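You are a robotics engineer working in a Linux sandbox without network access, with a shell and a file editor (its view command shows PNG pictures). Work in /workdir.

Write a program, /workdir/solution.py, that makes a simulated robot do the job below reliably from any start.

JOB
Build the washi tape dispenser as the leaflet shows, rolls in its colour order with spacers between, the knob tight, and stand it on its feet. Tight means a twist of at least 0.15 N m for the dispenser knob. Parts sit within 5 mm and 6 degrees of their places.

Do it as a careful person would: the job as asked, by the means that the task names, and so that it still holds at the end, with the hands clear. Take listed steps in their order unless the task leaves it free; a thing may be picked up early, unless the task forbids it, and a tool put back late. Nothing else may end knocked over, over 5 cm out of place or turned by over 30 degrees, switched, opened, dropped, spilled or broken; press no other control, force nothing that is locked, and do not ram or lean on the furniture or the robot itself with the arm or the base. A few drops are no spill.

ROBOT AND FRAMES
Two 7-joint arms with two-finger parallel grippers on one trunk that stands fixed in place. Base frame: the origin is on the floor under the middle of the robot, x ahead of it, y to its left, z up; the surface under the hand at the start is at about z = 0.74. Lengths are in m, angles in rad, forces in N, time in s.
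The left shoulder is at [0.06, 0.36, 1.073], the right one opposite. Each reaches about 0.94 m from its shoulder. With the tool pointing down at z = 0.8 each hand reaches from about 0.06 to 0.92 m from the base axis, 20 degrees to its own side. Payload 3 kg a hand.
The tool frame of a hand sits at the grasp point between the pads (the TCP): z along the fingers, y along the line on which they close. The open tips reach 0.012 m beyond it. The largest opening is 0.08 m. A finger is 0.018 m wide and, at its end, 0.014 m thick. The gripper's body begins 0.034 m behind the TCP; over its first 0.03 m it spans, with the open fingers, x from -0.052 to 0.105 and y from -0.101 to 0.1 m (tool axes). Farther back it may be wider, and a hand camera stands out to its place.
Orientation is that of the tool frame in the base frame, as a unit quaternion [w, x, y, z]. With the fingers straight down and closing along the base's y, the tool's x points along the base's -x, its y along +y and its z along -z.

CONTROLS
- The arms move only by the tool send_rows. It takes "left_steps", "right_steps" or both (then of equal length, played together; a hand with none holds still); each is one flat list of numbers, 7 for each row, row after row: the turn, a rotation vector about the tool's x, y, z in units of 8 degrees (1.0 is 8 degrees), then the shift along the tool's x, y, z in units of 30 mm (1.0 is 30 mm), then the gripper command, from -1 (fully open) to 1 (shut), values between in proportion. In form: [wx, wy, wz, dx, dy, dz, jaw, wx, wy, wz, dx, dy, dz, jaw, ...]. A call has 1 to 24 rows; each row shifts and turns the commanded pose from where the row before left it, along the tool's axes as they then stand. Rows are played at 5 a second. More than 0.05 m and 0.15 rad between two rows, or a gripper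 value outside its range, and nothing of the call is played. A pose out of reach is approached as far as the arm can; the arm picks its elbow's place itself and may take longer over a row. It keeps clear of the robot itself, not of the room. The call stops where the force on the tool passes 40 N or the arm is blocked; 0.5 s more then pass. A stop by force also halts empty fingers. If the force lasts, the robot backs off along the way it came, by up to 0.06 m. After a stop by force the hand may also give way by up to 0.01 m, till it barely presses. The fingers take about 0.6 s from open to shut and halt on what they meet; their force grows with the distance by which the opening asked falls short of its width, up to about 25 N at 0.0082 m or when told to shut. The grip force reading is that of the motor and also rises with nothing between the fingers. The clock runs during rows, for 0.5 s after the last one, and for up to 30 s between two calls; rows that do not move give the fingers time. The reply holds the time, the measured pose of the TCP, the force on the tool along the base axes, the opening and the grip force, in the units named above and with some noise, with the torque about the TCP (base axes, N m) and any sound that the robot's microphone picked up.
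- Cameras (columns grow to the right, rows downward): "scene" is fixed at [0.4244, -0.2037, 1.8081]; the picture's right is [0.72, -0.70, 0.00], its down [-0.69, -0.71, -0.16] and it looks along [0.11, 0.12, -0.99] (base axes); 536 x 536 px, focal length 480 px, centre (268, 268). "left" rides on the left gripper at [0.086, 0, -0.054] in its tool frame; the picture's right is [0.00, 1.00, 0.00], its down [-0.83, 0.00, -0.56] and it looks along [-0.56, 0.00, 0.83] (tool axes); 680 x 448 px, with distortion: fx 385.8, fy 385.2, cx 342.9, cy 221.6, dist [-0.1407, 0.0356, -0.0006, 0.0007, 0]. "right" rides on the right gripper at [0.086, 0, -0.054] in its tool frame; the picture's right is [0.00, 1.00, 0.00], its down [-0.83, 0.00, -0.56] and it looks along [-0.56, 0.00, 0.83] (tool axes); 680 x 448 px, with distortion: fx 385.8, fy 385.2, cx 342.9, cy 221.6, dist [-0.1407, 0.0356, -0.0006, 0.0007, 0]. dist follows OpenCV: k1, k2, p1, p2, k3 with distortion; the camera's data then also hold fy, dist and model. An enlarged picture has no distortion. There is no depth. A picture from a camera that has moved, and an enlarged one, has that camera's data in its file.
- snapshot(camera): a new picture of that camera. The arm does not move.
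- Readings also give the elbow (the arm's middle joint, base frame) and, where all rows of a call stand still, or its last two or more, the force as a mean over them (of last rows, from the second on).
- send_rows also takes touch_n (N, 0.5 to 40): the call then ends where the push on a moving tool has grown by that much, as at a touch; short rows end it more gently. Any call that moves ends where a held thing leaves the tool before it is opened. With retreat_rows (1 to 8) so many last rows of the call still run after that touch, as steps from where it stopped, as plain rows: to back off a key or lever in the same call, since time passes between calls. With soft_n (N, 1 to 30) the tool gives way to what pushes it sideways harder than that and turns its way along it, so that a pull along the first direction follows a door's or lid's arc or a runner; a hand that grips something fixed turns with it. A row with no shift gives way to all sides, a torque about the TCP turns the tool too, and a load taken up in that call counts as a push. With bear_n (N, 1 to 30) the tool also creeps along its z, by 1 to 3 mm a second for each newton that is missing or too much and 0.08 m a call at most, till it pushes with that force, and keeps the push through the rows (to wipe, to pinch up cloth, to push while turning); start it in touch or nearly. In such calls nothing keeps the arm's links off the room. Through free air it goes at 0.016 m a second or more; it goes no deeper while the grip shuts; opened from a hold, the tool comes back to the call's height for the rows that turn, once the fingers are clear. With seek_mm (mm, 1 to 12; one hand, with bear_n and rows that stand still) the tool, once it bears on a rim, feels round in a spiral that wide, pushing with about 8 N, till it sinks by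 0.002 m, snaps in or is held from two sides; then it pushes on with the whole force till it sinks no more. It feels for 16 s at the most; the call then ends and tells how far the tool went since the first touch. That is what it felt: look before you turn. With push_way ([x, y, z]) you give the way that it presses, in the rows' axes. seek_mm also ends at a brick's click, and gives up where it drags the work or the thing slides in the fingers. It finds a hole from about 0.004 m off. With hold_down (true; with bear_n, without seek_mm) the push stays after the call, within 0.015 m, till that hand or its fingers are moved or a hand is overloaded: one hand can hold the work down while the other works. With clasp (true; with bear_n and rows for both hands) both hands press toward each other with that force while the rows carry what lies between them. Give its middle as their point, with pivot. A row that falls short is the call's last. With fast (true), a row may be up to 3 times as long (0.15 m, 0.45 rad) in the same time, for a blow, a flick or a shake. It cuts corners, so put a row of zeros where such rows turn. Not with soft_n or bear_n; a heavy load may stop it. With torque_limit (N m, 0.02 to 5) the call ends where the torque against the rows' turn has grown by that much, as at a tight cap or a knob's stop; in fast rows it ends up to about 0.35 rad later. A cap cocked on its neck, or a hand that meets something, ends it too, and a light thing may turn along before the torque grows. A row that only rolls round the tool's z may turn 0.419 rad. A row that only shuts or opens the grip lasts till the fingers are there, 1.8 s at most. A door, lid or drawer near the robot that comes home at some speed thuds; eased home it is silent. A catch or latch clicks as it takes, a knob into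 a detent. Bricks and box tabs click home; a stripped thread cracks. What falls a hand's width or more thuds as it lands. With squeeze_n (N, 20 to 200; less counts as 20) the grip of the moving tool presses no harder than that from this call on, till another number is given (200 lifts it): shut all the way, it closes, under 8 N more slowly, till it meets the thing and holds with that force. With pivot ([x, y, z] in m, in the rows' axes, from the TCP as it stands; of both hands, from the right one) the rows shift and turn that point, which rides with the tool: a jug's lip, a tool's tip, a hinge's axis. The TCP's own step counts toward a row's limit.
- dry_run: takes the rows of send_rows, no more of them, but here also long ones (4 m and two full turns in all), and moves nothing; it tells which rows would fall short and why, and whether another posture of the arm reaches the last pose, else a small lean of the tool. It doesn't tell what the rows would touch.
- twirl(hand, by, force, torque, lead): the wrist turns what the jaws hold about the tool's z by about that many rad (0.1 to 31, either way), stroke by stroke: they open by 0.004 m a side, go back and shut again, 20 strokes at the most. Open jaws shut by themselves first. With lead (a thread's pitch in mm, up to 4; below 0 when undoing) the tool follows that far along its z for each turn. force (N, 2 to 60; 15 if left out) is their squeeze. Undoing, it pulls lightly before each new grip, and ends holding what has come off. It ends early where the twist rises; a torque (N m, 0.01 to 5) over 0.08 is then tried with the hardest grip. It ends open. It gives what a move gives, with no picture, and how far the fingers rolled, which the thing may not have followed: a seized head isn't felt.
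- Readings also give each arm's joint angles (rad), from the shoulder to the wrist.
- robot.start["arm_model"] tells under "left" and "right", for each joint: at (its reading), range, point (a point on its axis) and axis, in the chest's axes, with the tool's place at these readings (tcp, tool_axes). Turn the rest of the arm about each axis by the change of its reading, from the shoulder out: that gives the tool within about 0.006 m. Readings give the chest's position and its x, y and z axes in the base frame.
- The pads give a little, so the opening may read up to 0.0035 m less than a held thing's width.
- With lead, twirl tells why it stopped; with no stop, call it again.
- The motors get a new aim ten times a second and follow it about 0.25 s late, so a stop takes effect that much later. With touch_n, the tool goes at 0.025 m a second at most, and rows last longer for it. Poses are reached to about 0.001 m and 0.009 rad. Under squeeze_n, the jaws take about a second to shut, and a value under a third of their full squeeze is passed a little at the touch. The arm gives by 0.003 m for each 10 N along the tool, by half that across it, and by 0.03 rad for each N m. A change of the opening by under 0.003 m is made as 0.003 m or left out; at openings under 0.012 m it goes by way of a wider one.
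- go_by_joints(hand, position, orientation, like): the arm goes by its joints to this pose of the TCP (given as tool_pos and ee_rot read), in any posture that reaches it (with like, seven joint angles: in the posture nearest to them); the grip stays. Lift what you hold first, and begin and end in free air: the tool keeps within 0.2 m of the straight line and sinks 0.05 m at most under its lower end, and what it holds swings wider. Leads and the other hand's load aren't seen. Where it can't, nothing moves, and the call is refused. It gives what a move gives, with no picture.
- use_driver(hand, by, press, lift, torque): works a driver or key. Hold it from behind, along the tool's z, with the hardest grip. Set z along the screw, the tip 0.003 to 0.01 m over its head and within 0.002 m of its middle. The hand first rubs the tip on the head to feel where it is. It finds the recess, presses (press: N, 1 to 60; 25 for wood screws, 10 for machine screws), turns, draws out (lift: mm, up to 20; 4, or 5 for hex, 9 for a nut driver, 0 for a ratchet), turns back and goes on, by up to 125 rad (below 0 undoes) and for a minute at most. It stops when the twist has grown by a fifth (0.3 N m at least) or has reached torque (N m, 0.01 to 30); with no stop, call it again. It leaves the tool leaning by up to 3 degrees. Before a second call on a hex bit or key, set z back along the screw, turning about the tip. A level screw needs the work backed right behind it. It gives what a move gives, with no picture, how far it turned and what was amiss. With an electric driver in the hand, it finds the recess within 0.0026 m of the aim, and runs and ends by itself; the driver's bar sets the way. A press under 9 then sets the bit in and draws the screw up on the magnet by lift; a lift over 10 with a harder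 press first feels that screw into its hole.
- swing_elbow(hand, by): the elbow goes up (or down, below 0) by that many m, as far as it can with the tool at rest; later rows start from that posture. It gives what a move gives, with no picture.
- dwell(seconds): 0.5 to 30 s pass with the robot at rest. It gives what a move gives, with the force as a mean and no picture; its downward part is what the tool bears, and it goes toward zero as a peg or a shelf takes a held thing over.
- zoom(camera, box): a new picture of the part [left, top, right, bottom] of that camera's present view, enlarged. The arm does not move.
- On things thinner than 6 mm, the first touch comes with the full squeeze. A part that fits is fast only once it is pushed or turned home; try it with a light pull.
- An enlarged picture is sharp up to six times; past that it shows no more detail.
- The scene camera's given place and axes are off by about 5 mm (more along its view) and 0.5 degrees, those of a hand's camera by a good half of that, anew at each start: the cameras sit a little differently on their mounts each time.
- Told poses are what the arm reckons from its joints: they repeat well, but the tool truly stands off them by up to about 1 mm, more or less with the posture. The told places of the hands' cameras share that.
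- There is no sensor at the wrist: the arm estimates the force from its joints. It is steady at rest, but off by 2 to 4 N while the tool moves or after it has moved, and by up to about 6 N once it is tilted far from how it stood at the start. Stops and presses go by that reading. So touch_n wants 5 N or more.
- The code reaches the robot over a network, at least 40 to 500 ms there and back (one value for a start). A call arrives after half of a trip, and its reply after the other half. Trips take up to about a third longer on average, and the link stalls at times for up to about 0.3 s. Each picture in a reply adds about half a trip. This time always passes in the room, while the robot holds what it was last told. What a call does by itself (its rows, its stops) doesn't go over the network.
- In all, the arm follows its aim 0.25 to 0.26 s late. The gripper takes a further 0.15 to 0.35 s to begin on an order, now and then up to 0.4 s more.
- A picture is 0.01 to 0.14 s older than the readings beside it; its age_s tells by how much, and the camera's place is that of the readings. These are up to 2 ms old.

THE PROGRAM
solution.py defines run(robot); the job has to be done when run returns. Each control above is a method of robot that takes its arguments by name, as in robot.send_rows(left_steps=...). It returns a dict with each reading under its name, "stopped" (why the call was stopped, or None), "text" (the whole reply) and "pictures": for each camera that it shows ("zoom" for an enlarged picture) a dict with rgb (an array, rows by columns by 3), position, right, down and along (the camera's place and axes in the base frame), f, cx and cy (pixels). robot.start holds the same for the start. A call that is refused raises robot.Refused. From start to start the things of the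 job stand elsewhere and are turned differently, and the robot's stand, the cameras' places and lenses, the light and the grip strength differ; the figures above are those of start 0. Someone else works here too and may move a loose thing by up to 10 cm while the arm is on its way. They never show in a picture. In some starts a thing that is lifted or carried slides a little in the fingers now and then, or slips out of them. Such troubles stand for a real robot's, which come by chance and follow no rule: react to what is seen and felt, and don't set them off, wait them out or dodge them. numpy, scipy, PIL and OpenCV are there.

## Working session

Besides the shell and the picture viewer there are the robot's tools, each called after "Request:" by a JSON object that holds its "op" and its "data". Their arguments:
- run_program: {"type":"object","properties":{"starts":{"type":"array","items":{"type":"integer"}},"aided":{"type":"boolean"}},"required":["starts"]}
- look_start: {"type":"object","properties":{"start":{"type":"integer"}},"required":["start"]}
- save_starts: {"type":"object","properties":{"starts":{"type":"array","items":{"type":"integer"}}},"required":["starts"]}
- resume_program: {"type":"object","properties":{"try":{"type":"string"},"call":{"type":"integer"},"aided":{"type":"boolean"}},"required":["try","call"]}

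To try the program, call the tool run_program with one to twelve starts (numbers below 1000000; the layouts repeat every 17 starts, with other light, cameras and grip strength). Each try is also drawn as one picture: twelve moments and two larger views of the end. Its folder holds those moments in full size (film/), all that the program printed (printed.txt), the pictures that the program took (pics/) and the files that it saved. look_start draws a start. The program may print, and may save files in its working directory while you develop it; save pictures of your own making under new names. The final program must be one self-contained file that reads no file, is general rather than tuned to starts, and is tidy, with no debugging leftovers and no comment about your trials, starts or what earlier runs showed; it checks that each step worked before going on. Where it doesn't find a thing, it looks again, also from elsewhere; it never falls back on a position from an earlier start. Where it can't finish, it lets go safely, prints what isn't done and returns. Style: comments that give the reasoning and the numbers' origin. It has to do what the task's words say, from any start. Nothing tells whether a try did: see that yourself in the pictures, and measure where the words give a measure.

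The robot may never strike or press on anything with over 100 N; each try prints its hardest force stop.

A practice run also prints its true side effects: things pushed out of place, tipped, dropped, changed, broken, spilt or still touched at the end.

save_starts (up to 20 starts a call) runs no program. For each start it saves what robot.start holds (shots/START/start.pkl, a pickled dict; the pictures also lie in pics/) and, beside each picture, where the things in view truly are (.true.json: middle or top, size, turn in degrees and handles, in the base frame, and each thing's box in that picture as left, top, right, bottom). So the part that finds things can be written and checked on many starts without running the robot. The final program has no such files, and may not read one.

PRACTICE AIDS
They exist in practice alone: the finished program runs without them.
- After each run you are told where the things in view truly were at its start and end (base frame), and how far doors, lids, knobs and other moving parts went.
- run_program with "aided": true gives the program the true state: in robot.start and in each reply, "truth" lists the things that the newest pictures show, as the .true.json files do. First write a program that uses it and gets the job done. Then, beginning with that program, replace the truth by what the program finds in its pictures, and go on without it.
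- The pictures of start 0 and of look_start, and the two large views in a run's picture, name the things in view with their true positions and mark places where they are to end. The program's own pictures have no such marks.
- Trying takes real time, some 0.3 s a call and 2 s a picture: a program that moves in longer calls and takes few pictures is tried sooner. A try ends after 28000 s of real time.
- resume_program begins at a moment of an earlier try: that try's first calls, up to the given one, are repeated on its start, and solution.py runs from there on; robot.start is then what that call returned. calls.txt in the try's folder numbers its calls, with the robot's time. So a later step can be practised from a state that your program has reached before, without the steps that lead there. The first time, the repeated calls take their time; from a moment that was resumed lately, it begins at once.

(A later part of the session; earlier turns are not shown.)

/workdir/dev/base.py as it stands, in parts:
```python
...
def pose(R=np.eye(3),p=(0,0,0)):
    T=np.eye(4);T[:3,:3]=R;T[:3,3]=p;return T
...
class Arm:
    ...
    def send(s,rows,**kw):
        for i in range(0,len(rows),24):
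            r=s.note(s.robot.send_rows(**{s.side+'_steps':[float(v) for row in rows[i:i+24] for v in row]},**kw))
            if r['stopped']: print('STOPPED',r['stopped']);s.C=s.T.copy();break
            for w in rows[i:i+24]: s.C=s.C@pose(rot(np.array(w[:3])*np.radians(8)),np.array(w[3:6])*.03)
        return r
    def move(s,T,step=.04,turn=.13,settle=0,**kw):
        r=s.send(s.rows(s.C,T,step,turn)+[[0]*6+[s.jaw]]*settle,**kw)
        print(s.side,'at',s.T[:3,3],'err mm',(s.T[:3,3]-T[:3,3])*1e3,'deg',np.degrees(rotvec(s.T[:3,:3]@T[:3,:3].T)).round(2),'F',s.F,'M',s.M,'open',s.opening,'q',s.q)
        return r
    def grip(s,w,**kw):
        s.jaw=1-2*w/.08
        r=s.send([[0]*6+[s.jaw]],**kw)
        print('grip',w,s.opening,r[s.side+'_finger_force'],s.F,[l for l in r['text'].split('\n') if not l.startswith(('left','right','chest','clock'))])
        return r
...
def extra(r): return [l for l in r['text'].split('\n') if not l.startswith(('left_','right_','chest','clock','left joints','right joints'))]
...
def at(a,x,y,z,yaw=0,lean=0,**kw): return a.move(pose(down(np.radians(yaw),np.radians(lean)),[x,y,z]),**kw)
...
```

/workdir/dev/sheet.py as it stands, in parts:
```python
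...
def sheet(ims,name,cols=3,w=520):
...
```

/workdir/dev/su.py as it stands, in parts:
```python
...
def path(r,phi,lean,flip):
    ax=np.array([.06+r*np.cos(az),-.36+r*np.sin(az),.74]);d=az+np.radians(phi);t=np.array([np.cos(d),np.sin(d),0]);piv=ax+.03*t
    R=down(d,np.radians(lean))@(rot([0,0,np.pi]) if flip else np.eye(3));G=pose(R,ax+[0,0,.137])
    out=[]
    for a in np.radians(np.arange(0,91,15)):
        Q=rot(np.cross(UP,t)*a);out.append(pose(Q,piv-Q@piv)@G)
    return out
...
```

```bash
cd /workdir && cat dev/m2.py dev/m3.py dev/m4.py dev/su.py dev/sheet.py dev/ortho.py; ls runs/009_start1; cat runs/009_start1/printed.txt | tail -60
```

```text
from fit import *; from sheet import *
log=pickle.load(open('/workdir/runs/003_start1/log.pkl','rb'))
def cam(l,c,mode):
    T=cam_pose(l[3])
    if mode: T=T.copy();T[:3,3]=apply(l[2],MOUNT[:3,3])
    return T@pose(rot(c[3:6]*1e-3),c[:3]*1e-3)
def parts(tag,r,eye):
    if tag=='spacer': p=[rim(r[0]*1e-3,-.003,0,eye),rim(r[1]*1e-3,-.003,0,eye,True)]
    else: p=[rim(r[0]*1e-3,-.015,0,eye),circle(r[1]*1e-3,0)[:2]]
    return np.vstack([q[0] for q in p]),np.vstack([q[1] for q in p])
def coarse(p,Tc,P,Tn,W):
    im=fimg(p);sg=max(1,W/20);im=cv2.GaussianBlur(im,(0,0),sg)
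    gx,gy=cv2.Sobel(im,-1,1,0),cv2.Sobel(im,-1,0,1)
    u=project(p,P,Tc);t=project(p,P+1e-4*Tn,Tc)-u;t/=np.linalg.norm(t,axis=1)[:,None];n=np.stack([-t[:,1],t[:,0]],1)
    s=np.linspace(-W,W,41);S=np.stack(np.meshgrid(s,s),-1).reshape(-1,1,2);X=(u[None]+S).astype(np.float32)
    g=cv2.remap(gx,X[...,0],X[...,1],1)*n[None,:,:1]+cv2.remap(gy,X[...,0],X[...,1],1)*n[None,:,1:]
    return S[np.sqrt(np.linalg.norm(g,axis=2)).sum(1).argmax(),0]
SP=[[529,-88],[521,-167],[513,-247],[609,-96],[601,-175]];RO=[[586,367],[499,440],[593,288],[514,280],[579,447],[506,360]]
out={}
for side,tag,C0,z,r0 in(('right','spacer',SP,755,[25,15.2]),('left','roll',RO,759,[21.5,16.5])):
  obs=[]
  for l in log:
    if l[1]!=side: continue
    p=l[3];Tc=cam_pose(p)
    for k,c in enumerate(C0):
        C=np.r_[c,z]*1e-3;P,Tn=parts(tag,r0,Tc[:3,3]-C);u=project(p,P+C);q=apply(inv(Tc),C)
        if q[2]<.05 or abs(q[0]/q[2])>1 or u.min()<5 or u[:,0].max()>675 or u[:,1].max()>(440 if 'dist' not in p else 330): continue
        sh=coarse(p,Tc,P+C,Tn,.008/q[2]*p['f'])
        C1=C+Tc[:3,:2]@sh*q[2]/p['f']
        y=fit(C1*1e3,lambda y,y0:[(p,Tc,P+y*1e-3,Tn)],[.001,.001,.0007],verbose=False)
        e,n,ok,sc=edges(p,Tc,P+y*1e-3,Tn,.0007)
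        if ok.mean()>.6: obs.append((l,k,e,n,ok,sc,Tc[:3,3]-C))
  print(len(obs))
  for mode in (0,1):
    def res(x,split=False):
        r=[]
        for l,k,e,n,ok,sc,eye in obs:
            P,Tn=parts(tag,x[6:8],eye);C=np.r_[x[9+2*k:11+2*k],x[8]]*1e-3
            r.append(((project(l[3],P+C,cam(l,x,mode))-e)*n).sum(1)[ok]*sc*1e3)
        return r if split else np.concatenate(r)
    x=least_squares(res,np.r_[np.zeros(6),r0,z,np.ravel(C0)],loss='soft_l1',f_scale=.15).x
    print(side,mode,'cam',x[:6],'r',x[6:8],'z',x[8],'\n',x[9:]-np.ravel(C0),'\n',np.array([np.median(abs(r)) for r in res(x,True)]).round(2), np.median(abs(res(x))))
    out[side,mode]=x
pickle.dump(out,open('cal1.pkl','wb'))
from fit import *; from sheet import *
log=pickle.load(open('/workdir/runs/003_start1/log.pkl','rb'));cal=pickle.load(open('cal1.pkl','rb'))
def cam(l):
    c=cal[l[1],1];T=cam_pose(l[3]);T[:3,3]=apply(l[2],MOUNT[:3,3])
    return T@pose(rot(c[3:6]*1e-3),c[:3]*1e-3)
def ortho(l,C,ex,ey,w,h,res):
    X,Y=np.meshgrid(np.arange(-w,w,res),np.arange(h,-h,-res));P=C+X[...,None]*ex+Y[...,None]*ey
    u=project(l[3],P,cam(l)).astype(np.float32);return cv2.remap(l[3]['rgb'],u[...,0],u[...,1],cv2.INTER_CUBIC)
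def grid(im,res,step=.005):
    H,W=im.shape[:2];k=step/res
    for i in range(-40,41):
        x=int(round(W/2+i*k));y=int(round(H/2+i*k));c=(255,0,0) if i==0 else (0,0,255) if i%2==0 else (0,160,255)
        if 0<=x<W: im[::3,x]=c
        if 0<=y<H: im[y,::3]=c
    return im
if __name__=='__main__':
    a=np.radians(174);ey=np.array([-np.cos(a),-np.sin(a),0]);ex=np.array([ey[1],-ey[0],0])
    im=grid(ortho(log[7],np.array([.683,-.178,.7607]),ex,ey,.05,.035,.0001),.0001)
    cv2.imwrite('../view/a.png',im[...,::-1])
    # triangulate stud top
    A=[];b=[]
    for i,u in((21,(332*680/520,189*680/520)),(29,(366*680/520,273*680/520))):
        p=log[i][3];T=cam(log[i]);d=T[:3,:3]@[(u[0]-p['cx'])/p['f'],(u[1]-p['cy'])/p['f'],1];d/=np.linalg.norm(d);M=np.eye(3)-np.outer(d,d);A.append(M);b.append(M@T[:3,3])
    print(np.linalg.lstsq(np.vstack(A),np.concatenate(b))[0])
from m3 import *
# side: multi view, vertices free
V=[l for l in log if l[0]=='side_z']
O=np.array([(-56.7,-30),(31.6,-30),(27.8,6),(26.4,12),(23,18),(18.2,22.5),(12.3,25),(6,26),(-19.5,26),(-56.7,1.8)])
def plate(O,holes,eye,th=.009):
    P=[];T=[]
    for a,b in zip(O,np.roll(O,-1,0)):
        L=np.linalg.norm(b-a);n=NS.setdefault(len(P),max(2,int(L/.002)));m=min(.004,L*.25)/L
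        s=np.linspace(m,1-m,n)[:,None];t=(b-a)/L;p=np.c_[a+(b-a)*s,np.zeros(n)]
        P.append(p);T.append(np.tile([*t,0],(n,1)))
    P=np.vstack(P);T=np.vstack(T);N=np.c_[T[:,1],-T[:,0],T[:,2]]
    P[((eye-P)*N).sum(1)>0,2]=-th
    for c,r in holes:
        p,t,n=circle(r,0,36,c);k=((eye-circle(.005,0,36,(0,0) if c[0]>-.02 else (-.044,-.008))[0])*n).sum(1)>0
        P=np.vstack([P,p[k]]);T=np.vstack([T,t[k]])
    return P,T
NS={}
def Tof(x): return pose(rot([0,0,x[3]*1e-2]),x[:3]*1e-3)
off=np.zeros((len(V),3))
def model(x,x0):
    out=[]
    for i,l in enumerate(V):
        Tc=cam(l);Tc[:3,3]+=x[28+3*i:31+3*i]*1e-3;T=Tof(x);eye=apply(inv(Tof(x0)),cam(l)[:3,3])
        P,Tn=plate(x[4:24].reshape(-1,2)*1e-3,[((0,0),x[24]*1e-3),(x[26:28]*1e-3,x[25]*1e-3)],eye)
        out.append((l[3],Tc,apply(T,P),Tn@T[:3,:3].T))
    return out
a=np.radians(174);ey=np.array([-np.cos(a),-np.sin(a),0]);ex=np.array([ey[1],-ey[0],0])
C=np.array([683,-178,760.7])+12.9*ex+1.5*ey
x0=np.r_[C,np.arctan2(ex[1],ex[0])*100,O.ravel(),6.5,5,-44,-8,np.zeros(15)]
x=fit(x0,model,[.001,.001,.0006,.0006],lambda x:np.r_[(x[4:24]-x0[4:24])*.05,x[28:]*.3,(x[5]-x[7])*10])
print(x[:4],'\n',x[4:24].reshape(-1,2).round(2).tolist(),x[24:28],x[28:])
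# axle
def revolve(V,x0,circ,cyl,ws=[.001,.0007,.0005,.0005]):
    nv=len(V);n0=len(x0)
    def model(x,x0):
        out=[]
        for i,l in enumerate(V):
            Tc=cam(l);Tc[:3,3]+=x[n0+3*i:n0+3*i+3]*1e-3;C=np.r_[x[:2],0]*1e-3;eye=cam(l)[:3,3]-np.r_[x0[:2],0]*1e-3
            P=[];T=[]
            for ir,iz,lim in circ:
                p,t,n=circle(x[ir]*1e-3,x[iz]*1e-3);k=n[:,:2]@eye[:2]/np.linalg.norm(eye[:2])>lim;P.append(p[k]+C);T.append(t[k])
            for ir,z0,z1 in cyl:
                b=np.arctan2(eye[1],eye[0]);d=np.arccos(x[ir]*1e-3/np.linalg.norm(eye[:2]))
                for s in(1,-1):
                    P.append(C+np.c_[np.tile(x[ir]*1e-3*np.array([np.cos(b+s*d),np.sin(b+s*d)]),(20,1)),np.linspace(z0,z1,20)*1e-3]);T.append(np.tile(UP,(20,1)))
            out.append((l[3],Tc,np.vstack(P),np.vstack(T)))
        return out
    x=fit(np.r_[x0,np.zeros(3*nv)],model,ws,lambda x:x[n0:]*.5)
    print(x[:n0].round(2),x[n0:].round(2))
    return [draw(p,Tc,P) for p,Tc,P,T in model(x,x)]
ims=revolve([l for l in log if l[0]=='axle_z'],[543.8,97.3,14.2,853.5,12.3,856,6,863,4.8,864.5,1.9,875.6,3],[(2,3,-.4),(4,5,-.4),(6,7,-.4),(8,9,-.1),(10,11,-1.1)],[(2,835,850),(6,857,861),(12,867,873)])
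ims2=revolve([l for l in log if l[0]=='rail_z'],[664.3,424,6.5,862.8,4.4,869.5,3,871],[(2,3,-.5),(4,5,-1.1),(6,7,-1.1)],[(2,845,860),(4,864,868)])
sheet([ims[0],ims[1],ims[4],ims2[0],ims2[1],ims2[3]],'a')
from base import *
s=pickle.load(open('/workdir/shots/0/start.pkl','rb'))
ch=Chain(s['arm_model']['right'],np.array(s['chest position']))
az=np.radians(28)
def path(r,phi,lean,flip):
    ax=np.array([.06+r*np.cos(az),-.36+r*np.sin(az),.74]);d=az+np.radians(phi);t=np.array([np.cos(d),np.sin(d),0]);piv=ax+.03*t
    R=down(d,np.radians(lean))@(rot([0,0,np.pi]) if flip else np.eye(3));G=pose(R,ax+[0,0,.137])
    out=[]
    for a in np.radians(np.arange(0,91,15)):
        Q=rot(np.cross(UP,t)*a);out.append(pose(Q,piv-Q@piv)@G)
    return out
for flip in (0,):
  for lean in (45,60,72):
    for r in (.58,.66,.74):
        row=[]
        for phi in (-120,-105,-90,-75,-60,-45,45,60,75,90,105,120):
            Ts=path(r,phi,lean,flip);q=ch.q0.copy();yaw=28+phi+180*flip;yaw=(yaw+120)%360-120
            for f in(.25,.5,.75): q,_=ik(ch,pose(down(np.radians(yaw*f))@(rot([0,0,0])),Ts[0][:3,3]),q,8)
            m=9
            for T in Ts:
                q,e=ik(ch,T,q,25);m=min(m,(q-ch.lim[:,0]).min(),(ch.lim[:,1]-q).min(),q[3]-.48) if e<.001 else -1
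                if m<0:break
            row.append(m)
        print(flip,lean,r,np.round(row,2))
import cv2,numpy as np
def sheet(ims,name,cols=3,w=520):
    h=int(w*448/680)
    out=[]
    for m in ims:
        s=min(w/m.shape[1],h/m.shape[0]);t=cv2.resize(m,None,fx=s,fy=s,interpolation=cv2.INTER_AREA)
        c=np.zeros((h,w,3),np.uint8);c[:t.shape[0],:t.shape[1]]=t[:h,:w];out.append(c)
    while len(out)%cols: out.append(np.zeros((h,w,3),np.uint8))
    cv2.imwrite('/workdir/view/'+name+'.png',np.vstack([np.hstack(out[i:i+cols]) for i in range(0,len(out),cols)])[...,::-1])
from base import *
ims=[]
for i in range(17):
    s=pickle.load(open(f'/workdir/shots/{i}/start.pkl','rb'))
    res=.003;Y,X=np.meshgrid(np.arange(.6,-.6,-res),np.arange(1.1,.3,-res));P=np.stack([X,Y,X*0+.742],-1)
    out=np.zeros(P.shape,np.uint8)
    for c in('scene','right','left'):
        p=s['pictures'][c];u=project(p,P).astype(np.float32);q=apply(inv(cam_pose(p)),P)
        ok=(u[...,0]>0)&(u[...,1]>0)&(u[...,0]<p['rgb'].shape[1]-1)&(u[...,1]<(535 if c=='scene' else 325))&(abs(q[...,0]/q[...,2])<1.1)
        out[ok]=cv2.remap(p['rgb'],u[...,0],u[...,1],1)[ok]
    for sy in(.36,-.36): cv2.circle(out,(int((.6-sy)/res),int((1.1-.06)/res)),int(.77/res),(255,0,0),1)
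    cv2.putText(out,str(i),(5,20),0,.7,(255,255,0),2)
    ims.append(out)
ims=[ims[i] for i in [0,1,2,3,5,6,9,10,11,12,13,14,15,16,4,7]]
cv2.imwrite('../view/a.png',np.vstack([np.hstack(ims[i:i+4]) for i in range(0,16,4)])[...,::-1])
calls.txt
film
film.png
pics
printed.txt
solution.py
left at [0.5459 0.0944 0.888 ] err mm [ 0.2 -1.1  3. ] deg [-0.06 -0.32 -0.36] F [-1.8  0.8  9.1] M [0.06 0.08 0.04] open 0.0294 q [ 0.073  0.318  0.424  2.206 -0.216  0.651  1.868]
grip 0.04 0.0403 0.1 [0.4 0.  1.2] []
0 13 [-0.4  0.4  5.3] [0.5466 0.0948 0.8817] [0.5457 0.0955 0.8825] 
1 11 [ 0.2 -2.1  7.1] [0.5461 0.0947 0.8818] [0.5457 0.0955 0.8825] 
2 11 [ 2.1 -1.4  5.4] [0.5463 0.0948 0.8817] [0.5457 0.0955 0.8825] 
3 11 [-0.7  0.2  7.4] [0.5462 0.095  0.8821] [0.5457 0.0955 0.8825] 
4 11 [-0.2 -1.1  8.7] [0.546  0.0951 0.8818] [0.5457 0.0955 0.8825] 
5 11 [ 0.9 -2.   7.1] [0.546  0.0951 0.8818] [0.5457 0.0955 0.8825] (26.0, 100.0, 0.876)
6 11 [ 0.6 -0.4  5. ] [0.5459 0.0954 0.8819] [0.5457 0.0955 0.8825] (23.0, -158.0, 0.876)
seat [-1.1 -1.9  7. ] (22.0, 167.0, 0.875)
seat [-1.4 -2.3  6.2] (21.0, 133.0, 0.875)
seat [ 2.2 -0.8  7.1] (21.0, 98.0, 0.875)
seat [ 2.1 -2.8  6.5] (21.0, 64.0, 0.875)
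seat [ 0.9 -2.   8.5] (21.0, 29.0, 0.875)
seat [ 0.6 -0.1  6.2] (21.0, -5.0, 0.875)
press 0.003 [-3.3  1.3  6.8] (21.0, -5.0, 0.875)
  probe 0.1 [(False, np.float64(4.6), np.float64(-0.09)), (False, np.float64(6.2), np.float64(-0.04))]
(20.0, -19.0, 0.874)
press 0.006 [-3.7  0.8 11.6] (21.0, -18.0, 0.875)
  probe 0.1 [(False, np.float64(12.6), np.float64(-0.03)), (False, np.float64(13.5), np.float64(-0.04))]
(21.0, -31.0, 0.874)
press 0.009 [-4.7  1.2 19.8] (20.0, -32.0, 0.874)
  probe 0.1 [(False, np.float64(20.2), np.float64(-0.1)), (False, np.float64(18.7), np.float64(-0.04))]
(20.0, -44.0, 0.874)
press 0.012 [-5.1  0.9 24.9] (20.0, -45.0, 0.874)
  probe 0.1 [(False, np.float64(25.7), np.float64(0.0)), (False, np.float64(25.1), np.float64(0.0))]
(20.0, -59.0, 0.874)
undo 0.003 [-0.2 -2.6  5.1] (-12.0, -106.0, 0.874) (-11.0, -84.0, 0.874)
undo 0.006 [-2.7 -0.6 13. ] (-59.0, -176.0, 0.874) (-59.0, -153.0, 0.874)
undo 0.009 [-1.3  1.3 17.6] (-107.0, 114.0, 0.874) (-107.0, 136.0, 0.874)
left at [0.5561 0.0939 0.883 ] err mm [ 0.4 -1.6  8.5] deg [ 0.26 -0.02 -0.18] F [-5.  -1.3 20.9] M [ 0.12  0.25 -0.08] open 0.0287 q [-0.019  0.372  0.511  2.162 -0.295  0.675  1.484]
left at [0.549  0.0942 0.8816] err mm [ 3.3 -1.3  7.1] deg [-0.1  -0.66 -0.23] F [ 3.6 -4.2 15.7] M [ 0.32 -0.02 -0.06] open 0.0287 q [-0.021  0.351  0.513  2.201 -0.293  0.641  1.489]
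left at [0.5386 0.0945 0.8816] err mm [ 2.9 -1.   7.1] deg [-0.1  -0.66 -0.23] F [ 3.3 -1.2 15.4] M [ 0.4   0.2  -0.05] open 0.0287 q [-0.021  0.33   0.52   2.232 -0.284  0.63   1.494]
left at [0.5462 0.0941 0.8821] err mm [ 0.5 -1.4  7.6] deg [ 0.15 -0.06 -0.33] F [-5.3 -1.2 16.9] M [ 0.09  0.16 -0.01] open 0.0287 q [-0.019  0.351  0.515  2.199 -0.284  0.656  1.484]
left at [0.5473 0.102  0.8825] err mm [ 1.6 -3.5  8. ] deg [-0.52 -0.84 -0.33] F [-0.7 -5.7 14.5] M [-0.11 -0.27 -0.13] open 0.0287 q [-0.037  0.335  0.515  2.224 -0.276  0.623  1.463]
left at [0.5463 0.095  0.8815] err mm [ 0.6 -0.5  7. ] deg [ 0.51 -0.03 -0.18] F [-4.   0.9 15.4] M [0.26 0.43 0.03] open 0.0287 q [-0.012  0.349  0.508  2.197 -0.288  0.658  1.489]
grip 0.04 0.0395 0.0 [ 0.9 -1.5  0.6] []
left at [0.5458 0.0952 0.9494] err mm [ 0.1 -0.3 -0.6] deg [ 0.46  0.11 -0.34] F [-0.3 -0.7 -0.9] M [ 0.06 -0.03 -0.05] open 0.0395 q [-0.162  0.223  0.674  2.176 -0.201  0.805  0.635]
```

View /workdir/start0/pics/000_scene.png

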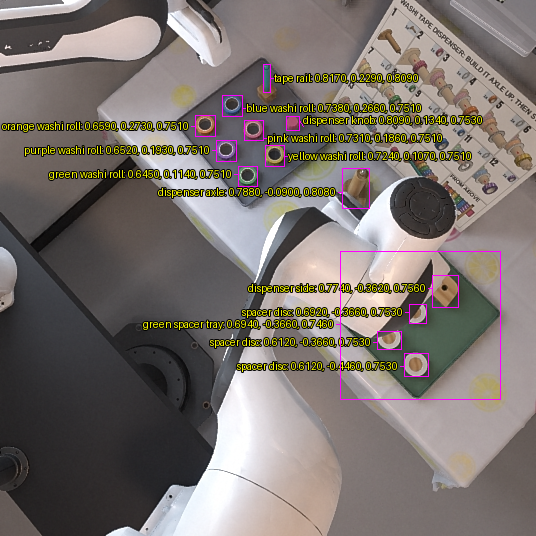

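View /workdir/start0/pics/000_left.png

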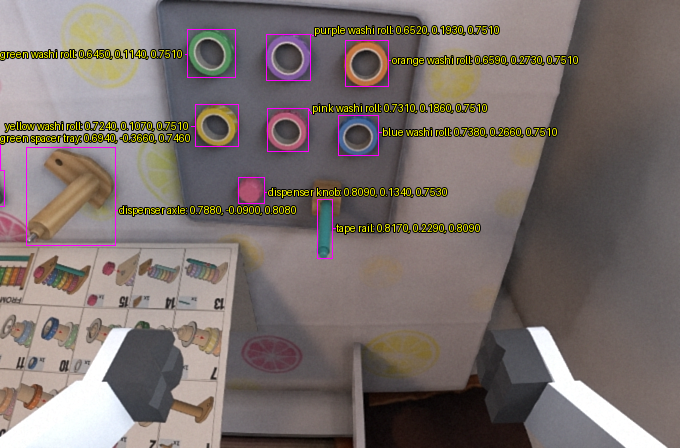

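View /workdir/start0/pics/000_right.png

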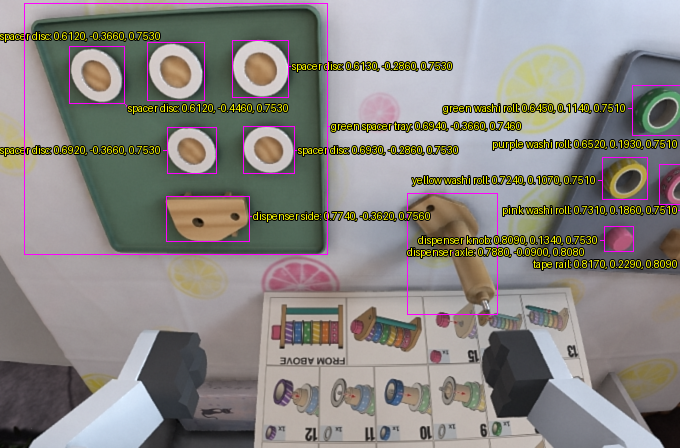

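```bash
cd /workdir && cat > solution.py <<'EOF'
import sys; sys.path.insert(0,'/workdir/dev')
from base import *
def run(robot):
    a=Arm(robot,'left');a.jaw=1
    x=np.array([.5457,.0955]);U=np.radians(8)
    def tr():
        r=a.robot.snapshot(camera='left');return {t['name'].split()[-1]:t for t in r['truth']}
    def yaws():
        t=tr();return t['axle']['yaw'],(t['knob']['yaw']-t['axle']['yaw'])%360,t['knob']['centre'][2],t['axle']['centre'][:2]
    r=at(a,*x,.885,70,step=.003);r=a.grip(.04)
    def regrip(z=.8825,full=True):
        m=int((1.9-a.q[6])/.41) if (full or a.q[6]<-2) else 0;a.jaw=0
        d=a.C[:3,:3].T@(np.r_[x,z]-a.C[:3,3])/.03
        a.send([[0,0,0,0,0,0,0]]);a.send([[0,0,0,*d,0]]+[[0,0,-.41/U,0,0,0,0]]*m+[[0,0,0,0,0,0,1]],squeeze_n=200);a.jaw=1
    def push(d): a.send([[0,0,0,0,0,d/.03,1]])
    for k in range(8):
        regrip();n=int((a.q[6]+3.5)/.41)
        a.send([[0,0,0,0,0,.1,1]]+[[0,0,.41/U,0,0,0,1]]*n);F=a.F.copy();push(-.003);print(k,n,F,a.T[:3,3],a.C[:3,3],yaws() if k>5 else '')
    for d in(.003,.006,.009,.012,.015):
        regrip();push(d);print('press',d,a.F,yaws())
        for k in range(4):
            a.send([[0,0,.1/U,0,0,0,1]]*8);print('  turn',a.F,a.M,yaws())
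        push(-d)
    for d in(.006,.015):
        for tq in(.1,.15,.2,.25,.3,.35,.4,.5,.6,.8):
            out=[]
            for rep in range(2):
                regrip(full=False);push(d);M0=a.M[2];q0=a.q[6]
                r=a.send([[0,0,.04/U,0,0,0,1]]*6,torque_limit=tq);out.append((bool(r['stopped']),float(a.F[2]),float(M0),float(a.M[2]),round(float(a.q[6]-q0),3)))
                if r['stopped']: print(extra(r))
                a.move(pose(a.C[:3,:3],[*x,.8825]))
            print('  probe',d,tq,out)
            if not any(o[0] for o in out):break
        print(yaws())
    for d in(.003,.006,.009,.012,.015):
        regrip();a.send([[0,0,.41/U,0,0,0,1]]*2);push(d);y=yaws();a.send([[0,0,-.1/U,0,0,0,1]]*4);print('undo',d,a.F,y,yaws());push(-d)
    a.grip(.04);at(a,*x,.95,0)
EOF
```

```text
(no output)
```

Request:
{"op": "resume_program", "data": {"try": "007_start1", "call": 19, "aided": true}}

```text
start 1: the program ran to its end; ended at 449 s after 285 calls; force stops 2, the hardest at 41 N; side effects: none; picture: runs/010_start1/film.png
truly, at the start (base frame, m): dispenser axle middle [0.556, 0.09, 0.808], turned 51.0 degrees; pink washi roll middle [0.586, 0.367, 0.751], turned -85.0 degrees; spacer disc middle [0.529, -0.088, 0.753], turned -96.0 degrees; orange washi roll middle [0.499, 0.44, 0.751], turned -85.0 degrees; spacer disc middle [0.521, -0.167, 0.753], turned -96.0 degrees; yellow washi roll middle [0.593, 0.288, 0.751], turned -85.0 degrees; spacer disc middle [0.513, -0.247, 0.753], turned -96.0 degrees; green washi roll middle [0.514, 0.28, 0.751], turned -85.0 degrees; spacer disc middle [0.609, -0.096, 0.753], turned -96.0 degrees; blue washi roll middle [0.579, 0.447, 0.751], turned -85.0 degrees; spacer disc middle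 [0.601, -0.175, 0.753], turned -96.0 degrees; purple washi roll middle [0.506, 0.36, 0.751], turned -85.0 degrees; tape rail middle [0.663, 0.425, 0.809], turned -85.0 degrees; dispenser side middle [0.683, -0.179, 0.756], turned 174.0 degrees; dispenser knob middle [0.672, 0.33, 0.753], turned -85.0 degrees; grey tape tray middle [0.588, 0.368, 0.757], turned -85.0 degrees
truly, at the end (base frame, m): dispenser axle middle [0.572, 0.132, 0.808], turned 84.0 degrees; pink washi roll middle [0.586, 0.367, 0.751], turned -85.0 degrees; spacer disc middle [0.529, -0.088, 0.753], turned -96.0 degrees; orange washi roll middle [0.499, 0.44, 0.751], turned -85.0 degrees; spacer disc middle [0.521, -0.167, 0.753], turned -96.0 degrees; yellow washi roll middle [0.593, 0.288, 0.751], turned -85.0 degrees; spacer disc middle [0.513, -0.247, 0.753], turned -96.0 degrees; green washi roll middle [0.514, 0.28, 0.751], turned -85.0 degrees; spacer disc middle [0.609, -0.096, 0.753], turned -96.0 degrees; blue washi roll middle [0.579, 0.447, 0.751], turned -85.0 degrees; spacer disc middle [0.601, -0.175, 0.753], turned -96.0 degrees; purple washi roll middle [0.506, 0.36, 0.751], turned -85.0 degrees; dispenser side middle [0.572, 0.132, 0.861], turned 85.0 degrees; dispenser knob middle [0.56, 0.132, 0.874], turned -85.0 degrees; green spacer tray middle [0.603, -0.176, 0.746], turned -96.0 degrees; grey tape tray middle [0.588, 0.368, 0.757], turned -85.0 degrees
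alse, 3.5, -0.02, -0.03, -0.222), (True, 4.9, -0.12, 0.14, -0.061)]
STOPPED stopped in row 4 (left hand): the torque grew by the amount asked; the commanded pose is now the measured one
['stops so far: 1, the hardest at 40 N', 'stopped in row 4 (left hand): the torque grew by the amount asked; the commanded pose is now the measured one']
left at [0.5457 0.0956 0.8815] err mm [ 0.   0.1 -1. ] deg [-0.28 -0.38  0.09] F [-1.2 -2.6 -1. ] M [ 0.27 -0.17  0.08] open 0.029 q [-0.478  0.469  0.93   2.271 -0.599  0.534 -0.846]
STOPPED stopped in row 6 (left hand): the torque grew by the amount asked; the commanded pose is now the measured one
['stops so far: 1, the hardest at 40 N', 'stopped in row 6 (left hand): the torque grew by the amount asked; the commanded pose is now the measured one']
left at [0.5453 0.0956 0.8814] err mm [-0.4  0.1 -1.1] deg [-0.22 -0.29  0.01] F [ 0.1 -4.3  0.4] M [ 0.27 -0.04  0.  ] open 0.029 q [-0.515  0.497  0.967  2.26  -0.623  0.564 -1.042]
  probe 0.015 0.5 [(True, 2.3, -0.07, 0.06, -0.093), (True, 3.9, -0.01, 0.01, -0.182)]
STOPPED stopped in row 1 (left hand): the force on the tool passed its limit at 41 N (the readings are from after the stop); the commanded pose is now the measured one
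left at [0.5459 0.0955 0.882 ] err mm [ 0.2  0.  -0.5] deg [ 0.18 -0.16  0.11] F [ 0.1 -2.7 -1. ] M [ 0.19  0.04 -0.06] open 0.029 q [-0.538  0.525  0.998  2.243 -0.661  0.606 -1.25 ]
left at [0.546  0.0961 0.8819] err mm [ 0.3  0.6 -0.6] deg [-0.03 -0.01 -0.14] F [-1.  -2.6  0.6] M [ 0.24 -0.11 -0.16] open 0.029 q [-0.574  0.557  1.035  2.239 -0.703  0.625 -1.47 ]
  probe 0.015 0.6 [(False, 2.4, -0.03, -0.08, -0.207), (False, 32.5, -0.01, 0.33, -0.193)]
(106.0, 191.0, 0.876, [0.559, 0.099])
undo 0.003 [1.  0.4 8.5] (58.0, 191.0, 0.875, [0.558, 0.089]) (82.0, 192.0, 0.875, [0.564, 0.098])
undo 0.006 [ 0.2 -0.6 11.3] (34.0, 191.0, 0.875, [0.567, 0.088]) (57.0, 191.0, 0.875, [0.57, 0.098])
undo 0.009 [ 2.3 -2.4 13.3] (52.0, 192.0, 0.874, [0.573, 0.114]) (57.0, 192.0, 0.875, [0.57, 0.116])
undo 0.012 [ 1.9 -2.3 18. ] (57.0, 192.0, 0.874, [0.575, 0.117]) (69.0, 192.0, 0.875, [0.57, 0.122])
undo 0.015 [ 0.7 -2.4 24.7] (69.0, 192.0, 0.874, [0.576, 0.123]) (84.0, 192.0, 0.875, [0.569, 0.129])
grip 0.04 0.0399 0.1 [-0.1 -3.6 -1.2] ['stops so far: 2, the hardest at 41 N']
left at [0.5457 0.0961 0.9497] err mm [ 0.   0.6 -0.3] deg [ 0.23  0.   -0.11] F [-1.8 -2.7 -1.5] M [ 0.26 -0.2  -0.02] open 0.0399 q [-0.058  0.202  0.565  2.182 -0.155  0.796  0.606]
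```

```bash
cd /workdir && grep -v "^left at\|stops so far" runs/010_start1/printed.txt | cut -c1-220
```

```text
grip 0.04 0.0403 0.1 [0.4 0.  1.2] []
0 13 [-0.4  0.4  5.3] [0.5466 0.0948 0.8817] [0.5457 0.0955 0.8825] 
1 11 [ 0.2 -2.1  7.1] [0.5461 0.0947 0.8818] [0.5457 0.0955 0.8825] 
2 11 [ 2.1 -1.4  5.4] [0.5463 0.0948 0.8817] [0.5457 0.0955 0.8825] 
3 11 [-0.7  0.2  7.4] [0.5462 0.095  0.8821] [0.5457 0.0955 0.8825] 
4 11 [-0.2 -1.1  8.7] [0.546  0.0951 0.8818] [0.5457 0.0955 0.8825] 
5 11 [ 0.9 -2.   7.1] [0.546  0.0951 0.8818] [0.5457 0.0955 0.8825] 
6 11 [ 2.2 -2.4  6. ] [0.5463 0.0951 0.8819] [0.5457 0.0955 0.8825] (23.0, 179.0, 0.875, [0.552, 0.085])
7 11 [ 0.6 -1.4  7. ] [0.5464 0.0951 0.8819] [0.5457 0.0955 0.8825] (18.0, 285.0, 0.874, [0.552, 0.084])
press 0.003 [-1.2 -2.3  6.1] (18.0, 285.0, 0.874, [0.552, 0.084])
  turn [-2.1  0.2  8.3] [ 0.01  0.   -0.14] (18.0, 239.0, 0.874, [0.552, 0.084])
  turn [ 0.7 -1.2  3.2] [ 0.1   0.06 -0.05] (5.0, 207.0, 0.874, [0.549, 0.083])
  turn [-1.2 -1.2  5.9] [ 0.19 -0.13  0.04] (-37.0, 204.0, 0.874, [0.541, 0.085])
  turn [0.3 0.2 5. ] [0.03 0.02 0.05] (-82.0, 204.0, 0.874, [0.534, 0.092])
press 0.006 [-2.9  0.  14.1] (-82.0, 204.0, 0.874, [0.534, 0.092])
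  turn [ 1.5  0.1 11.5] [0.02 0.07 0.  ] (-121.0, 202.0, 0.874, [0.535, 0.1])
  turn [ 0.2 -1.7 12. ] [ 0.23 -0.04  0.12] (-163.0, 201.0, 0.874, [0.541, 0.107])
  turn [ 1.8 -0.7  9.7] [ 0.08  0.12 -0.17] (153.0, 200.0, 0.874, [0.551, 0.107])
  turn [ 0.5 -1.6  9.1] [ 0.22 -0.11  0.02] (108.0, 200.0, 0.874, [0.558, 0.101])
press 0.009 [-4.2  0.4 21.1] (108.0, 200.0, 0.874, [0.556, 0.101])
  turn [ 0.1 -2.  13.2] [ 0.12 -0.14  0.12] (70.0, 200.0, 0.874, [0.559, 0.093])
  turn [-1.5 -0.9 15.3] [ 0.21 -0.08  0.09] (26.0, 198.0, 0.874, [0.554, 0.086])
  turn [ 0.1 -2.4 16.8] [0.29 0.19 0.1 ] (-18.0, 197.0, 0.874, [0.545, 0.084])
  turn [-0.3 -0.4 12.3] [ 0.05 -0.18  0.06] (-63.0, 197.0, 0.874, [0.537, 0.088])
press 0.012 [-2.5  0.4 23.9] (-63.0, 197.0, 0.874, [0.538, 0.088])
  turn [-0.8 -2.1 21.6] [0.3  0.07 0.2 ] (-99.0, 195.0, 0.874, [0.536, 0.095])
  turn [-1.6 -1.3 19.5] [ 0.06 -0.22  0.16] (-144.0, 194.0, 0.874, [0.539, 0.104])
  turn [-1.3 -1.9 22.2] [ 0.15 -0.16  0.14] (171.0, 194.0, 0.874, [0.548, 0.107])
  turn [ 0.5 -2.1 19.4] [0.19 0.14 0.  ] (126.0, 193.0, 0.874, [0.557, 0.103])
press 0.015 [-4.5  0.7 26.5] (129.0, 193.0, 0.874, [0.554, 0.103])
  turn [ 1.  -4.2 22.9] [0.34 0.37 0.18] (85.0, 193.0, 0.874, [0.559, 0.095])
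  turn [-0.5 -2.2 25. ] [0.04 0.01 0.17] (40.0, 193.0, 0.874, [0.557, 0.087])
  turn [-2.6 -1.  25.3] [ 0.15 -0.16  0.1 ] (-5.0, 193.0, 0.874, [0.549, 0.083])
  turn [-2.7 -3.2 27.2] [0.38 0.35 0.18] (-51.0, 193.0, 0.874, [0.54, 0.085])
STOPPED stopped in row 2 (left hand): the torque grew by the amount asked; the commanded pose is now the measured one
['stopped in row 2 (left hand): the torque grew by the amount asked; the commanded pose is now the measured one']
STOPPED stopped in row 3 (left hand): the torque grew by the amount asked; the commanded pose is now the measured one
['stopped in row 3 (left hand): the torque grew by the amount asked; the commanded pose is now the measured one']
  probe 0.006 0.1 [(True, 0.7, -0.04, -0.04, -0.012), (True, 1.1, -0.14, -0.11, -0.026)]
STOPPED stopped in row 3 (left hand): the torque grew by the amount asked; the commanded pose is now the measured one
['stopped in row 3 (left hand): the torque grew by the amount asked; the commanded pose is now the measured one']
STOPPED stopped in row 3 (left hand): the torque grew by the amount asked; the commanded pose is now the measured one
['stopped in row 3 (left hand): the torque grew by the amount asked; the commanded pose is now the measured one']
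  probe 0.006 0.15 [(True, -0.1, -0.14, -0.1, -0.036), (True, 1.1, -0.05, -0.05, -0.037)]
STOPPED stopped in row 3 (left hand): the torque grew by the amount asked; the commanded pose is now the measured one
['stopped in row 3 (left hand): the torque grew by the amount asked; the commanded pose is now the measured one']
  probe 0.006 0.2 [(False, 11.7, -0.1, -0.05, -0.212), (True, -0.4, -0.09, -0.03, -0.089)]
STOPPED stopped in row 3 (left hand): the torque grew by the amount asked; the commanded pose is now the measured one
['stopped in row 3 (left hand): the torque grew by the amount asked; the commanded pose is now the measured one']
STOPPED stopped in row 6 (left hand): the torque grew by the amount asked; the commanded pose is now the measured one
['stopped in row 6 (left hand): the torque grew by the amount asked; the commanded pose is now the measured one']
  probe 0.006 0.25 [(True, -0.9, -0.05, 0.05, -0.059), (True, 0.5, -0.01, 0.03, -0.166)]
  probe 0.006 0.3 [(False, 13.4, -0.08, -0.01, -0.2), (False, 11.7, -0.11, 0.01, -0.218)]
(-117.0, 192.0, 0.874, [0.534, 0.1])
STOPPED stopped in row 2 (left hand): the torque grew by the amount asked; the commanded pose is now the measured one
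['stopped in row 2 (left hand): the torque grew by the amount asked; the commanded pose is now the measured one']
STOPPED stopped in row 2 (left hand): the torque grew by the amount asked; the commanded pose is now the measured one
['stopped in row 2 (left hand): the torque grew by the amount asked; the commanded pose is now the measured one']
  probe 0.015 0.1 [(True, 1.9, -0.04, -0.11, -0.008), (True, 0.6, -0.05, 0.0, -0.024)]
STOPPED stopped in row 3 (left hand): the torque grew by the amount asked; the commanded pose is now the measured one
['stopped in row 3 (left hand): the torque grew by the amount asked; the commanded pose is now the measured one']
STOPPED stopped in row 3 (left hand): the torque grew by the amount asked; the commanded pose is now the measured one
['stopped in row 3 (left hand): the torque grew by the amount asked; the commanded pose is now the measured one']
  probe 0.015 0.15 [(True, 1.9, 0.07, -0.01, -0.082), (True, 0.0, -0.11, 0.04, -0.063)]
STOPPED stopped in row 6 (left hand): the torque grew by the amount asked; the commanded pose is now the measured one
['stopped in row 6 (left hand): the torque grew by the amount asked; the commanded pose is now the measured one']
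STOPPED stopped in row 3 (left hand): the torque grew by the amount asked; the commanded pose is now the measured one
['stopped in row 3 (left hand): the torque grew by the amount asked; the commanded pose is now the measured one']
  probe 0.015 0.2 [(True, 1.7, 0.11, 0.04, -0.163), (True, 2.2, 0.0, -0.01, -0.062)]
STOPPED stopped in row 5 (left hand): the torque grew by the amount asked; the commanded pose is now the measured one
['stopped in row 5 (left hand): the torque grew by the amount asked; the commanded pose is now the measured one']
STOPPED stopped in row 3 (left hand): the torque grew by the amount asked; the commanded pose is now the measured one
['stopped in row 3 (left hand): the torque grew by the amount asked; the commanded pose is now the measured one']
  probe 0.015 0.25 [(True, 3.4, 0.09, 0.06, -0.125), (True, 0.9, -0.05, -0.09, -0.113)]
STOPPED stopped in row 3 (left hand): the torque grew by the amount asked; the commanded pose is now the measured one
['stopped in row 3 (left hand): the torque grew by the amount asked; the commanded pose is now the measured one']
STOPPED stopped in row 6 (left hand): the torque grew by the amount asked; the commanded pose is now the measured one
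['stopped in row 6 (left hand): the torque grew by the amount asked; the commanded pose is now the measured one']
  probe 0.015 0.3 [(True, 1.5, -0.22, 0.13, -0.097), (True, 0.9, -0.07, 0.05, -0.165)]
STOPPED stopped in row 6 (left hand): the torque grew by the amount asked; the commanded pose is now the measured one
['stopped in row 6 (left hand): the torque grew by the amount asked; the commanded pose is now the measured one']
STOPPED stopped in row 6 (left hand): the torque grew by the amount asked; the commanded pose is now the measured one
['stopped in row 6 (left hand): the torque grew by the amount asked; the commanded pose is now the measured one']
  probe 0.015 0.35 [(True, 2.8, -0.06, 0.05, -0.19), (True, 4.4, 0.0, 0.03, -0.192)]
STOPPED stopped in row 1 (left hand): the force on the tool passed its limit at 40 N (the readings are from after the stop); the commanded pose is now the measured one
STOPPED stopped in row 3 (left hand): the torque grew by the amount asked; the commanded pose is now the measured one
  probe 0.015 0.4 [(False, 3.5, -0.02, -0.03, -0.222), (True, 4.9, -0.12, 0.14, -0.061)]
STOPPED stopped in row 4 (left hand): the torque grew by the amount asked; the commanded pose is now the measured one
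STOPPED stopped in row 6 (left hand): the torque grew by the amount asked; the commanded pose is now the measured one
  probe 0.015 0.5 [(True, 2.3, -0.07, 0.06, -0.093), (True, 3.9, -0.01, 0.01, -0.182)]
STOPPED stopped in row 1 (left hand): the force on the tool passed its limit at 41 N (the readings are from after the stop); the commanded pose is now the measured one
  probe 0.015 0.6 [(False, 2.4, -0.03, -0.08, -0.207), (False, 32.5, -0.01, 0.33, -0.193)]
(106.0, 191.0, 0.876, [0.559, 0.099])
undo 0.003 [1.  0.4 8.5] (58.0, 191.0, 0.875, [0.558, 0.089]) (82.0, 192.0, 0.875, [0.564, 0.098])
undo 0.006 [ 0.2 -0.6 11.3] (34.0, 191.0, 0.875, [0.567, 0.088]) (57.0, 191.0, 0.875, [0.57, 0.098])
undo 0.009 [ 2.3 -2.4 13.3] (52.0, 192.0, 0.874, [0.573, 0.114]) (57.0, 192.0, 0.875, [0.57, 0.116])
undo 0.012 [ 1.9 -2.3 18. ] (57.0, 192.0, 0.874, [0.575, 0.117]) (69.0, 192.0, 0.875, [0.57, 0.122])
undo 0.015 [ 0.7 -2.4 24.7] (69.0, 192.0, 0.874, [0.576, 0.123]) (84.0, 192.0, 0.875, [0.569, 0.129])
```

```bash
cd /workdir
cat > dev/lay.py <<'EOF'
from base import *
import json,glob
for i in range(17):
    s=pickle.load(open(f'/workdir/shots/{i}/start.pkl','rb'))
    T={}
    for f in glob.glob(f'/workdir/shots/{i}/pics/*.true.json'):
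        j=json.load(open(f))
        for t in (j if isinstance(j,list) else j['things']):
            T[(t['name'],tuple(t['centre']))]=t
    o=[]
    for (n,c),t in T.items():
        c=np.array(c);dl=np.hypot(*(c[:2]-[.06,.36]));dr=np.hypot(*(c[:2]-[.06,-.36]))
        if 'axle' in n: o.append(f'axle {c[:2]} L{dl:.3f} R{dr:.3f} y{t["yaw"]}')
        if 'side' in n: o.append(f'side R{dr:.3f}')
        if 'knob' in n: o.append(f'knob L{dl:.3f}')
        if 'rail' in n: o.append(f'rail L{dl:.3f}')
        if 'tray' in n: o.append(f'{n[:5]} {c[:2]} y{t["yaw"]}')
    print(i,' | '.join(sorted(o)),s['chest position'],s['left_tool_pos'],s['right_tool_pos'],s['left_ee_rot'])
print(set(n for n,c in T))
print(s['arm_model']['left'])
print({k:v for k,v in s['pictures']['left'].items() if k!='rgb'})
EOF
cd dev && python lay.py
```

```text
0 axle [ 0.788 -0.09 ] L0.856 R0.776 y-53.0 | green [ 0.694 -0.366] y-90.0 | knob L0.782 | rail L0.768 | side R0.714 [-0.0002, 0.0002, 1.0731] [0.6548, 0.2446, 1.1162] [0.6242, -0.2118, 1.0572] [0.0, 0.0, 1.0, 0.0]
1 axle [0.556 0.09 ] L0.565 R0.670 y51.0 | grey  [0.588 0.368] y-85.0 | knob L0.613 | rail L0.606 | side R0.649 [0.0001, -0.0, 1.0732] [0.4427, 0.4888, 1.0384] [0.6571, -0.0406, 1.1237] [0.001, 0.001, 1.0, 0.001]
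2 axle [ 0.572 -0.013] L0.633 R0.619 y11.0 | green [ 0.621 -0.275] y-88.0 | knob L0.646 | rail L0.625 | side R0.648 [0.0002, 0.0, 1.0729] [0.4295, 0.3196, 1.1124] [0.5666, -0.1368, 1.0352] [0.001, 0.0, 1.0, 0.0]
3 axle [0.724 0.018] L0.747 R0.764 y-32.0 | green [ 0.711 -0.318] y-94.0 | knob L0.742 | rail L0.725 | side R0.732 [0.0002, -0.0, 1.073] [0.447, 0.3203, 1.1081] [0.645, -0.1668, 1.1132] [0.001, 0.0, 1.0, 0.0]
4 axle [0.747 0.001] L0.775 R0.776 y-6.0 | grey  [0.71  0.261] y-108.0 | knob L0.732 | rail L0.746 | side R0.742 [0.0001, -0.0001, 1.0731] [0.5475, 0.3752, 1.075] [0.5531, -0.1011, 1.0651] [0.0, -0.001, 1.0, 0.001]
5 axle [ 0.863 -0.094] L0.922 R0.846 y25.0 | green [ 0.789 -0.32 ] y-90.0 | knob L0.806 | rail L0.798 | side R0.810 [0.0001, 0.0, 1.0729] [0.4809, 0.2699, 1.1015] [0.5522, -0.2187, 1.0253] [-0.001, 0.0, 1.0, 0.0]
6 axle [ 0.612 -0.158] L0.757 R0.588 y50.0 | grey  [0.602 0.15 ] y-91.0 | knob L0.672 | rail L0.644 | side R0.628 [-0.0001, -0.0, 1.073] [0.5662, 0.2158, 1.0149] [0.5412, -0.2594, 1.1048] [0.0, 0.0, 1.0, 0.0]
7 axle [0.72  0.031] L0.737 R0.767 y158.0 | green [ 0.688 -0.267] y-90.0 | knob L0.744 | rail L0.722 | side R0.715 [-0.0001, 0.0001, 1.073] [0.5503, 0.429, 1.1033] [0.6067, -0.1205, 1.1007] [-0.001, 0.0, 1.0, 0.0]
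8 axle [ 0.776 -0.058] L0.829 R0.777 y-32.0 | green [ 0.689 -0.32 ] y-97.0 | knob L0.753 | rail L0.738 | side R0.710 [-0.0, 0.0001, 1.0728] [0.5073, 0.2901, 1.1194] [0.6059, -0.2003, 1.0789] [0.0, 0.0, 1.0, 0.0]
9 axle [ 0.703 -0.059] L0.767 R0.710 y26.0 | grey  [0.719 0.283] y-96.0 | knob L0.745 | rail L0.745 | side R0.717 [-0.0001, 0.0001, 1.0729] [0.6167, 0.3306, 1.0638] [0.5132, -0.153, 1.0861] [0.0, 0.0, 1.0, 0.0]
10 axle [ 0.808 -0.005] L0.832 R0.828 y63.0 | grey  [0.754 0.255] y-93.0 | knob L0.786 | rail L0.778 | side R0.759 [-0.0001, 0.0, 1.0728] [0.5895, 0.3012, 1.0611] [0.5702, -0.1258, 1.0373] [0.0, 0.0, 1.0, 0.0]
11 axle [0.721 0.001] L0.752 R0.753 y105.0 | green [ 0.75  -0.225] y-90.0 | knob L0.787 | rail L0.793 | side R0.783 [0.0002, 0.0, 1.0728] [0.5021, 0.3157, 1.0578] [0.5973, -0.1924, 1.1142] [0.0, 0.0, 1.0, 0.0]
12 axle [ 0.771 -0.148] L0.874 R0.742 y169.0 | green [ 0.7   -0.375] y-90.0 | knob L0.748 | rail L0.728 | side R0.720 [0.0001, 0.0, 1.0731] [0.6294, 0.2633, 1.1086] [0.6177, -0.1992, 1.0342] [0.001, -0.001, 1.0, 0.001]
13 axle [0.759 0.097] L0.747 R0.835 y-128.0 | grey  [0.765 0.363] y-103.0 | knob L0.775 | rail L0.796 | side R0.780 [-0.0001, -0.0, 1.0729] [0.4829, 0.3696, 1.056] [0.5412, -0.0918, 1.124] [0.0, 0.0, 1.0, 0.0]
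14 axle [ 0.838 -0.109] L0.908 R0.817 y-24.0 | grey  [0.737 0.236] y-95.0 | knob L0.773 | rail L0.765 | side R0.773 [-0.0001, -0.0002, 1.0731] [0.5209, 0.2854, 1.0691] [0.5099, -0.1791, 1.0919] [-0.001, 0.001, 1.0, 0.001]
15 axle [0.735 0.135] L0.712 R0.837 y148.0 | grey  [0.769 0.371] y-92.0 | knob L0.789 | rail L0.793 | side R0.834 [-0.0, -0.0002, 1.0731] [0.4991, 0.454, 1.0166] [0.5171, -0.0245, 1.0974] [0.001, -0.001, 1.0, -0.001]
16 axle [0.712 0.131] L0.691 R0.816 y-6.0 | green [ 0.647 -0.163] y-91.0 | knob L0.685 | rail L0.675 | side R0.696 [0.0, -0.0001, 1.0729] [0.3568, 0.3855, 1.0546] [0.4824, -0.0507, 1.0427] [-0.002, -0.001, 1.0, 0.002]
{'spacer disc', 'yellow washi roll', 'orange washi roll', 'tape rail', 'dispenser side', 'green spacer tray', 'dispenser knob', 'pink washi roll', 'purple washi roll', 'dispenser axle', 'blue washi roll', 'green washi roll'}
{'at': [0.09704, -0.82083, -0.17226, 2.81818, -0.14137, 1.14371, 0.03997], 'range': [[-2.86234, 2.86234], [-1.72788, 1.72788], [-2.86234, 2.86234], [0.10472, 3.03687], [-2.86234, 2.86234], [-0.57596, 3.12414], [-3.64774, 2.07694]], 'point': [[0.06, 0.36, 0.0], [0.06, 0.36, 0.0], [-0.1701, 0.3824, 0.2154], [-0.1136, 0.3911, 0.2749], [0.2696, 0.3883, 0.189], [0.2696, 0.3883, 0.189], [0.3572, 0.3852, 0.0817]], 'axis': [[0.0, 0.0, -1.0], [0.0968, 0.9953, 0.0], [0.7283, -0.0708, -0.6816], [-0.0208, 0.9919, -0.1254], [-0.9082, 0.0336, 0.4171], [0.0383, 0.9993, 0.0028], [0.003, -0.0029, 1.0]], 'slides': [False, False, False, False, False, False, False], 'tcp': [0.3569, 0.3855, -0.0183], 'tool_axes': [[-1.0, -0.0017, 0.003], [-0.0017, 1.0, 0.0029], [-0.003, 0.0029, -1.0]]}
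{'position': array([0.2705, 0.3856, 1.1096]), 'right': array([-0.0017,  1.    ,  0.0041]), 'down': array([ 0.8281, -0.0009,  0.5605]), 'along': array([ 0.5605,  0.0043, -0.8281]), 'f': 385.8, 'cx': 342.9, 'cy': 221.6, 'fy': 385.2, 'dist': array([-0.1407,  0.0356, -0.0006,  0.0007,  0.    ]), 'model': 'radial', 'age_s': 0.036}
```

```bash
cd /workdir/dev && cat > t.py <<'EOF'
from base import *; from sheet import *
for r in ('004','005'):
    log=pickle.load(open(f'/workdir/runs/{r}_start1/log.pkl','rb'))
    print([(i,l[0]) for i,l in enumerate(log)])
sheet([l[3]['rgb'] for l in log][:12],'a')
EOF
python t.py
```

```text
[(0, 'held'), (1, 'over'), (2, 'on'), (3, 'after'), (4, 'held'), (5, 'over'), (6, 'on'), (7, 'after'), (8, 'held'), (9, 'over'), (10, 'held'), (11, 'over'), (12, 'after'), (13, 'held'), (14, 'over'), (15, 'after')]
[(0, 'stack'), (1, 'stack2'), (2, 'rail'), (3, 'rail0'), (4, 'railheld'), (5, 'railover'), (6, 'railin'), (7, 'railafter'), (8, 'side'), (9, 'side0'), (10, 'sideheld'), (11, 'sideover'), (12, 'sidein'), (13, 'sideafter'), (14, 'knob'), (15, 'knobheld'), (16, 'knobover')]
```

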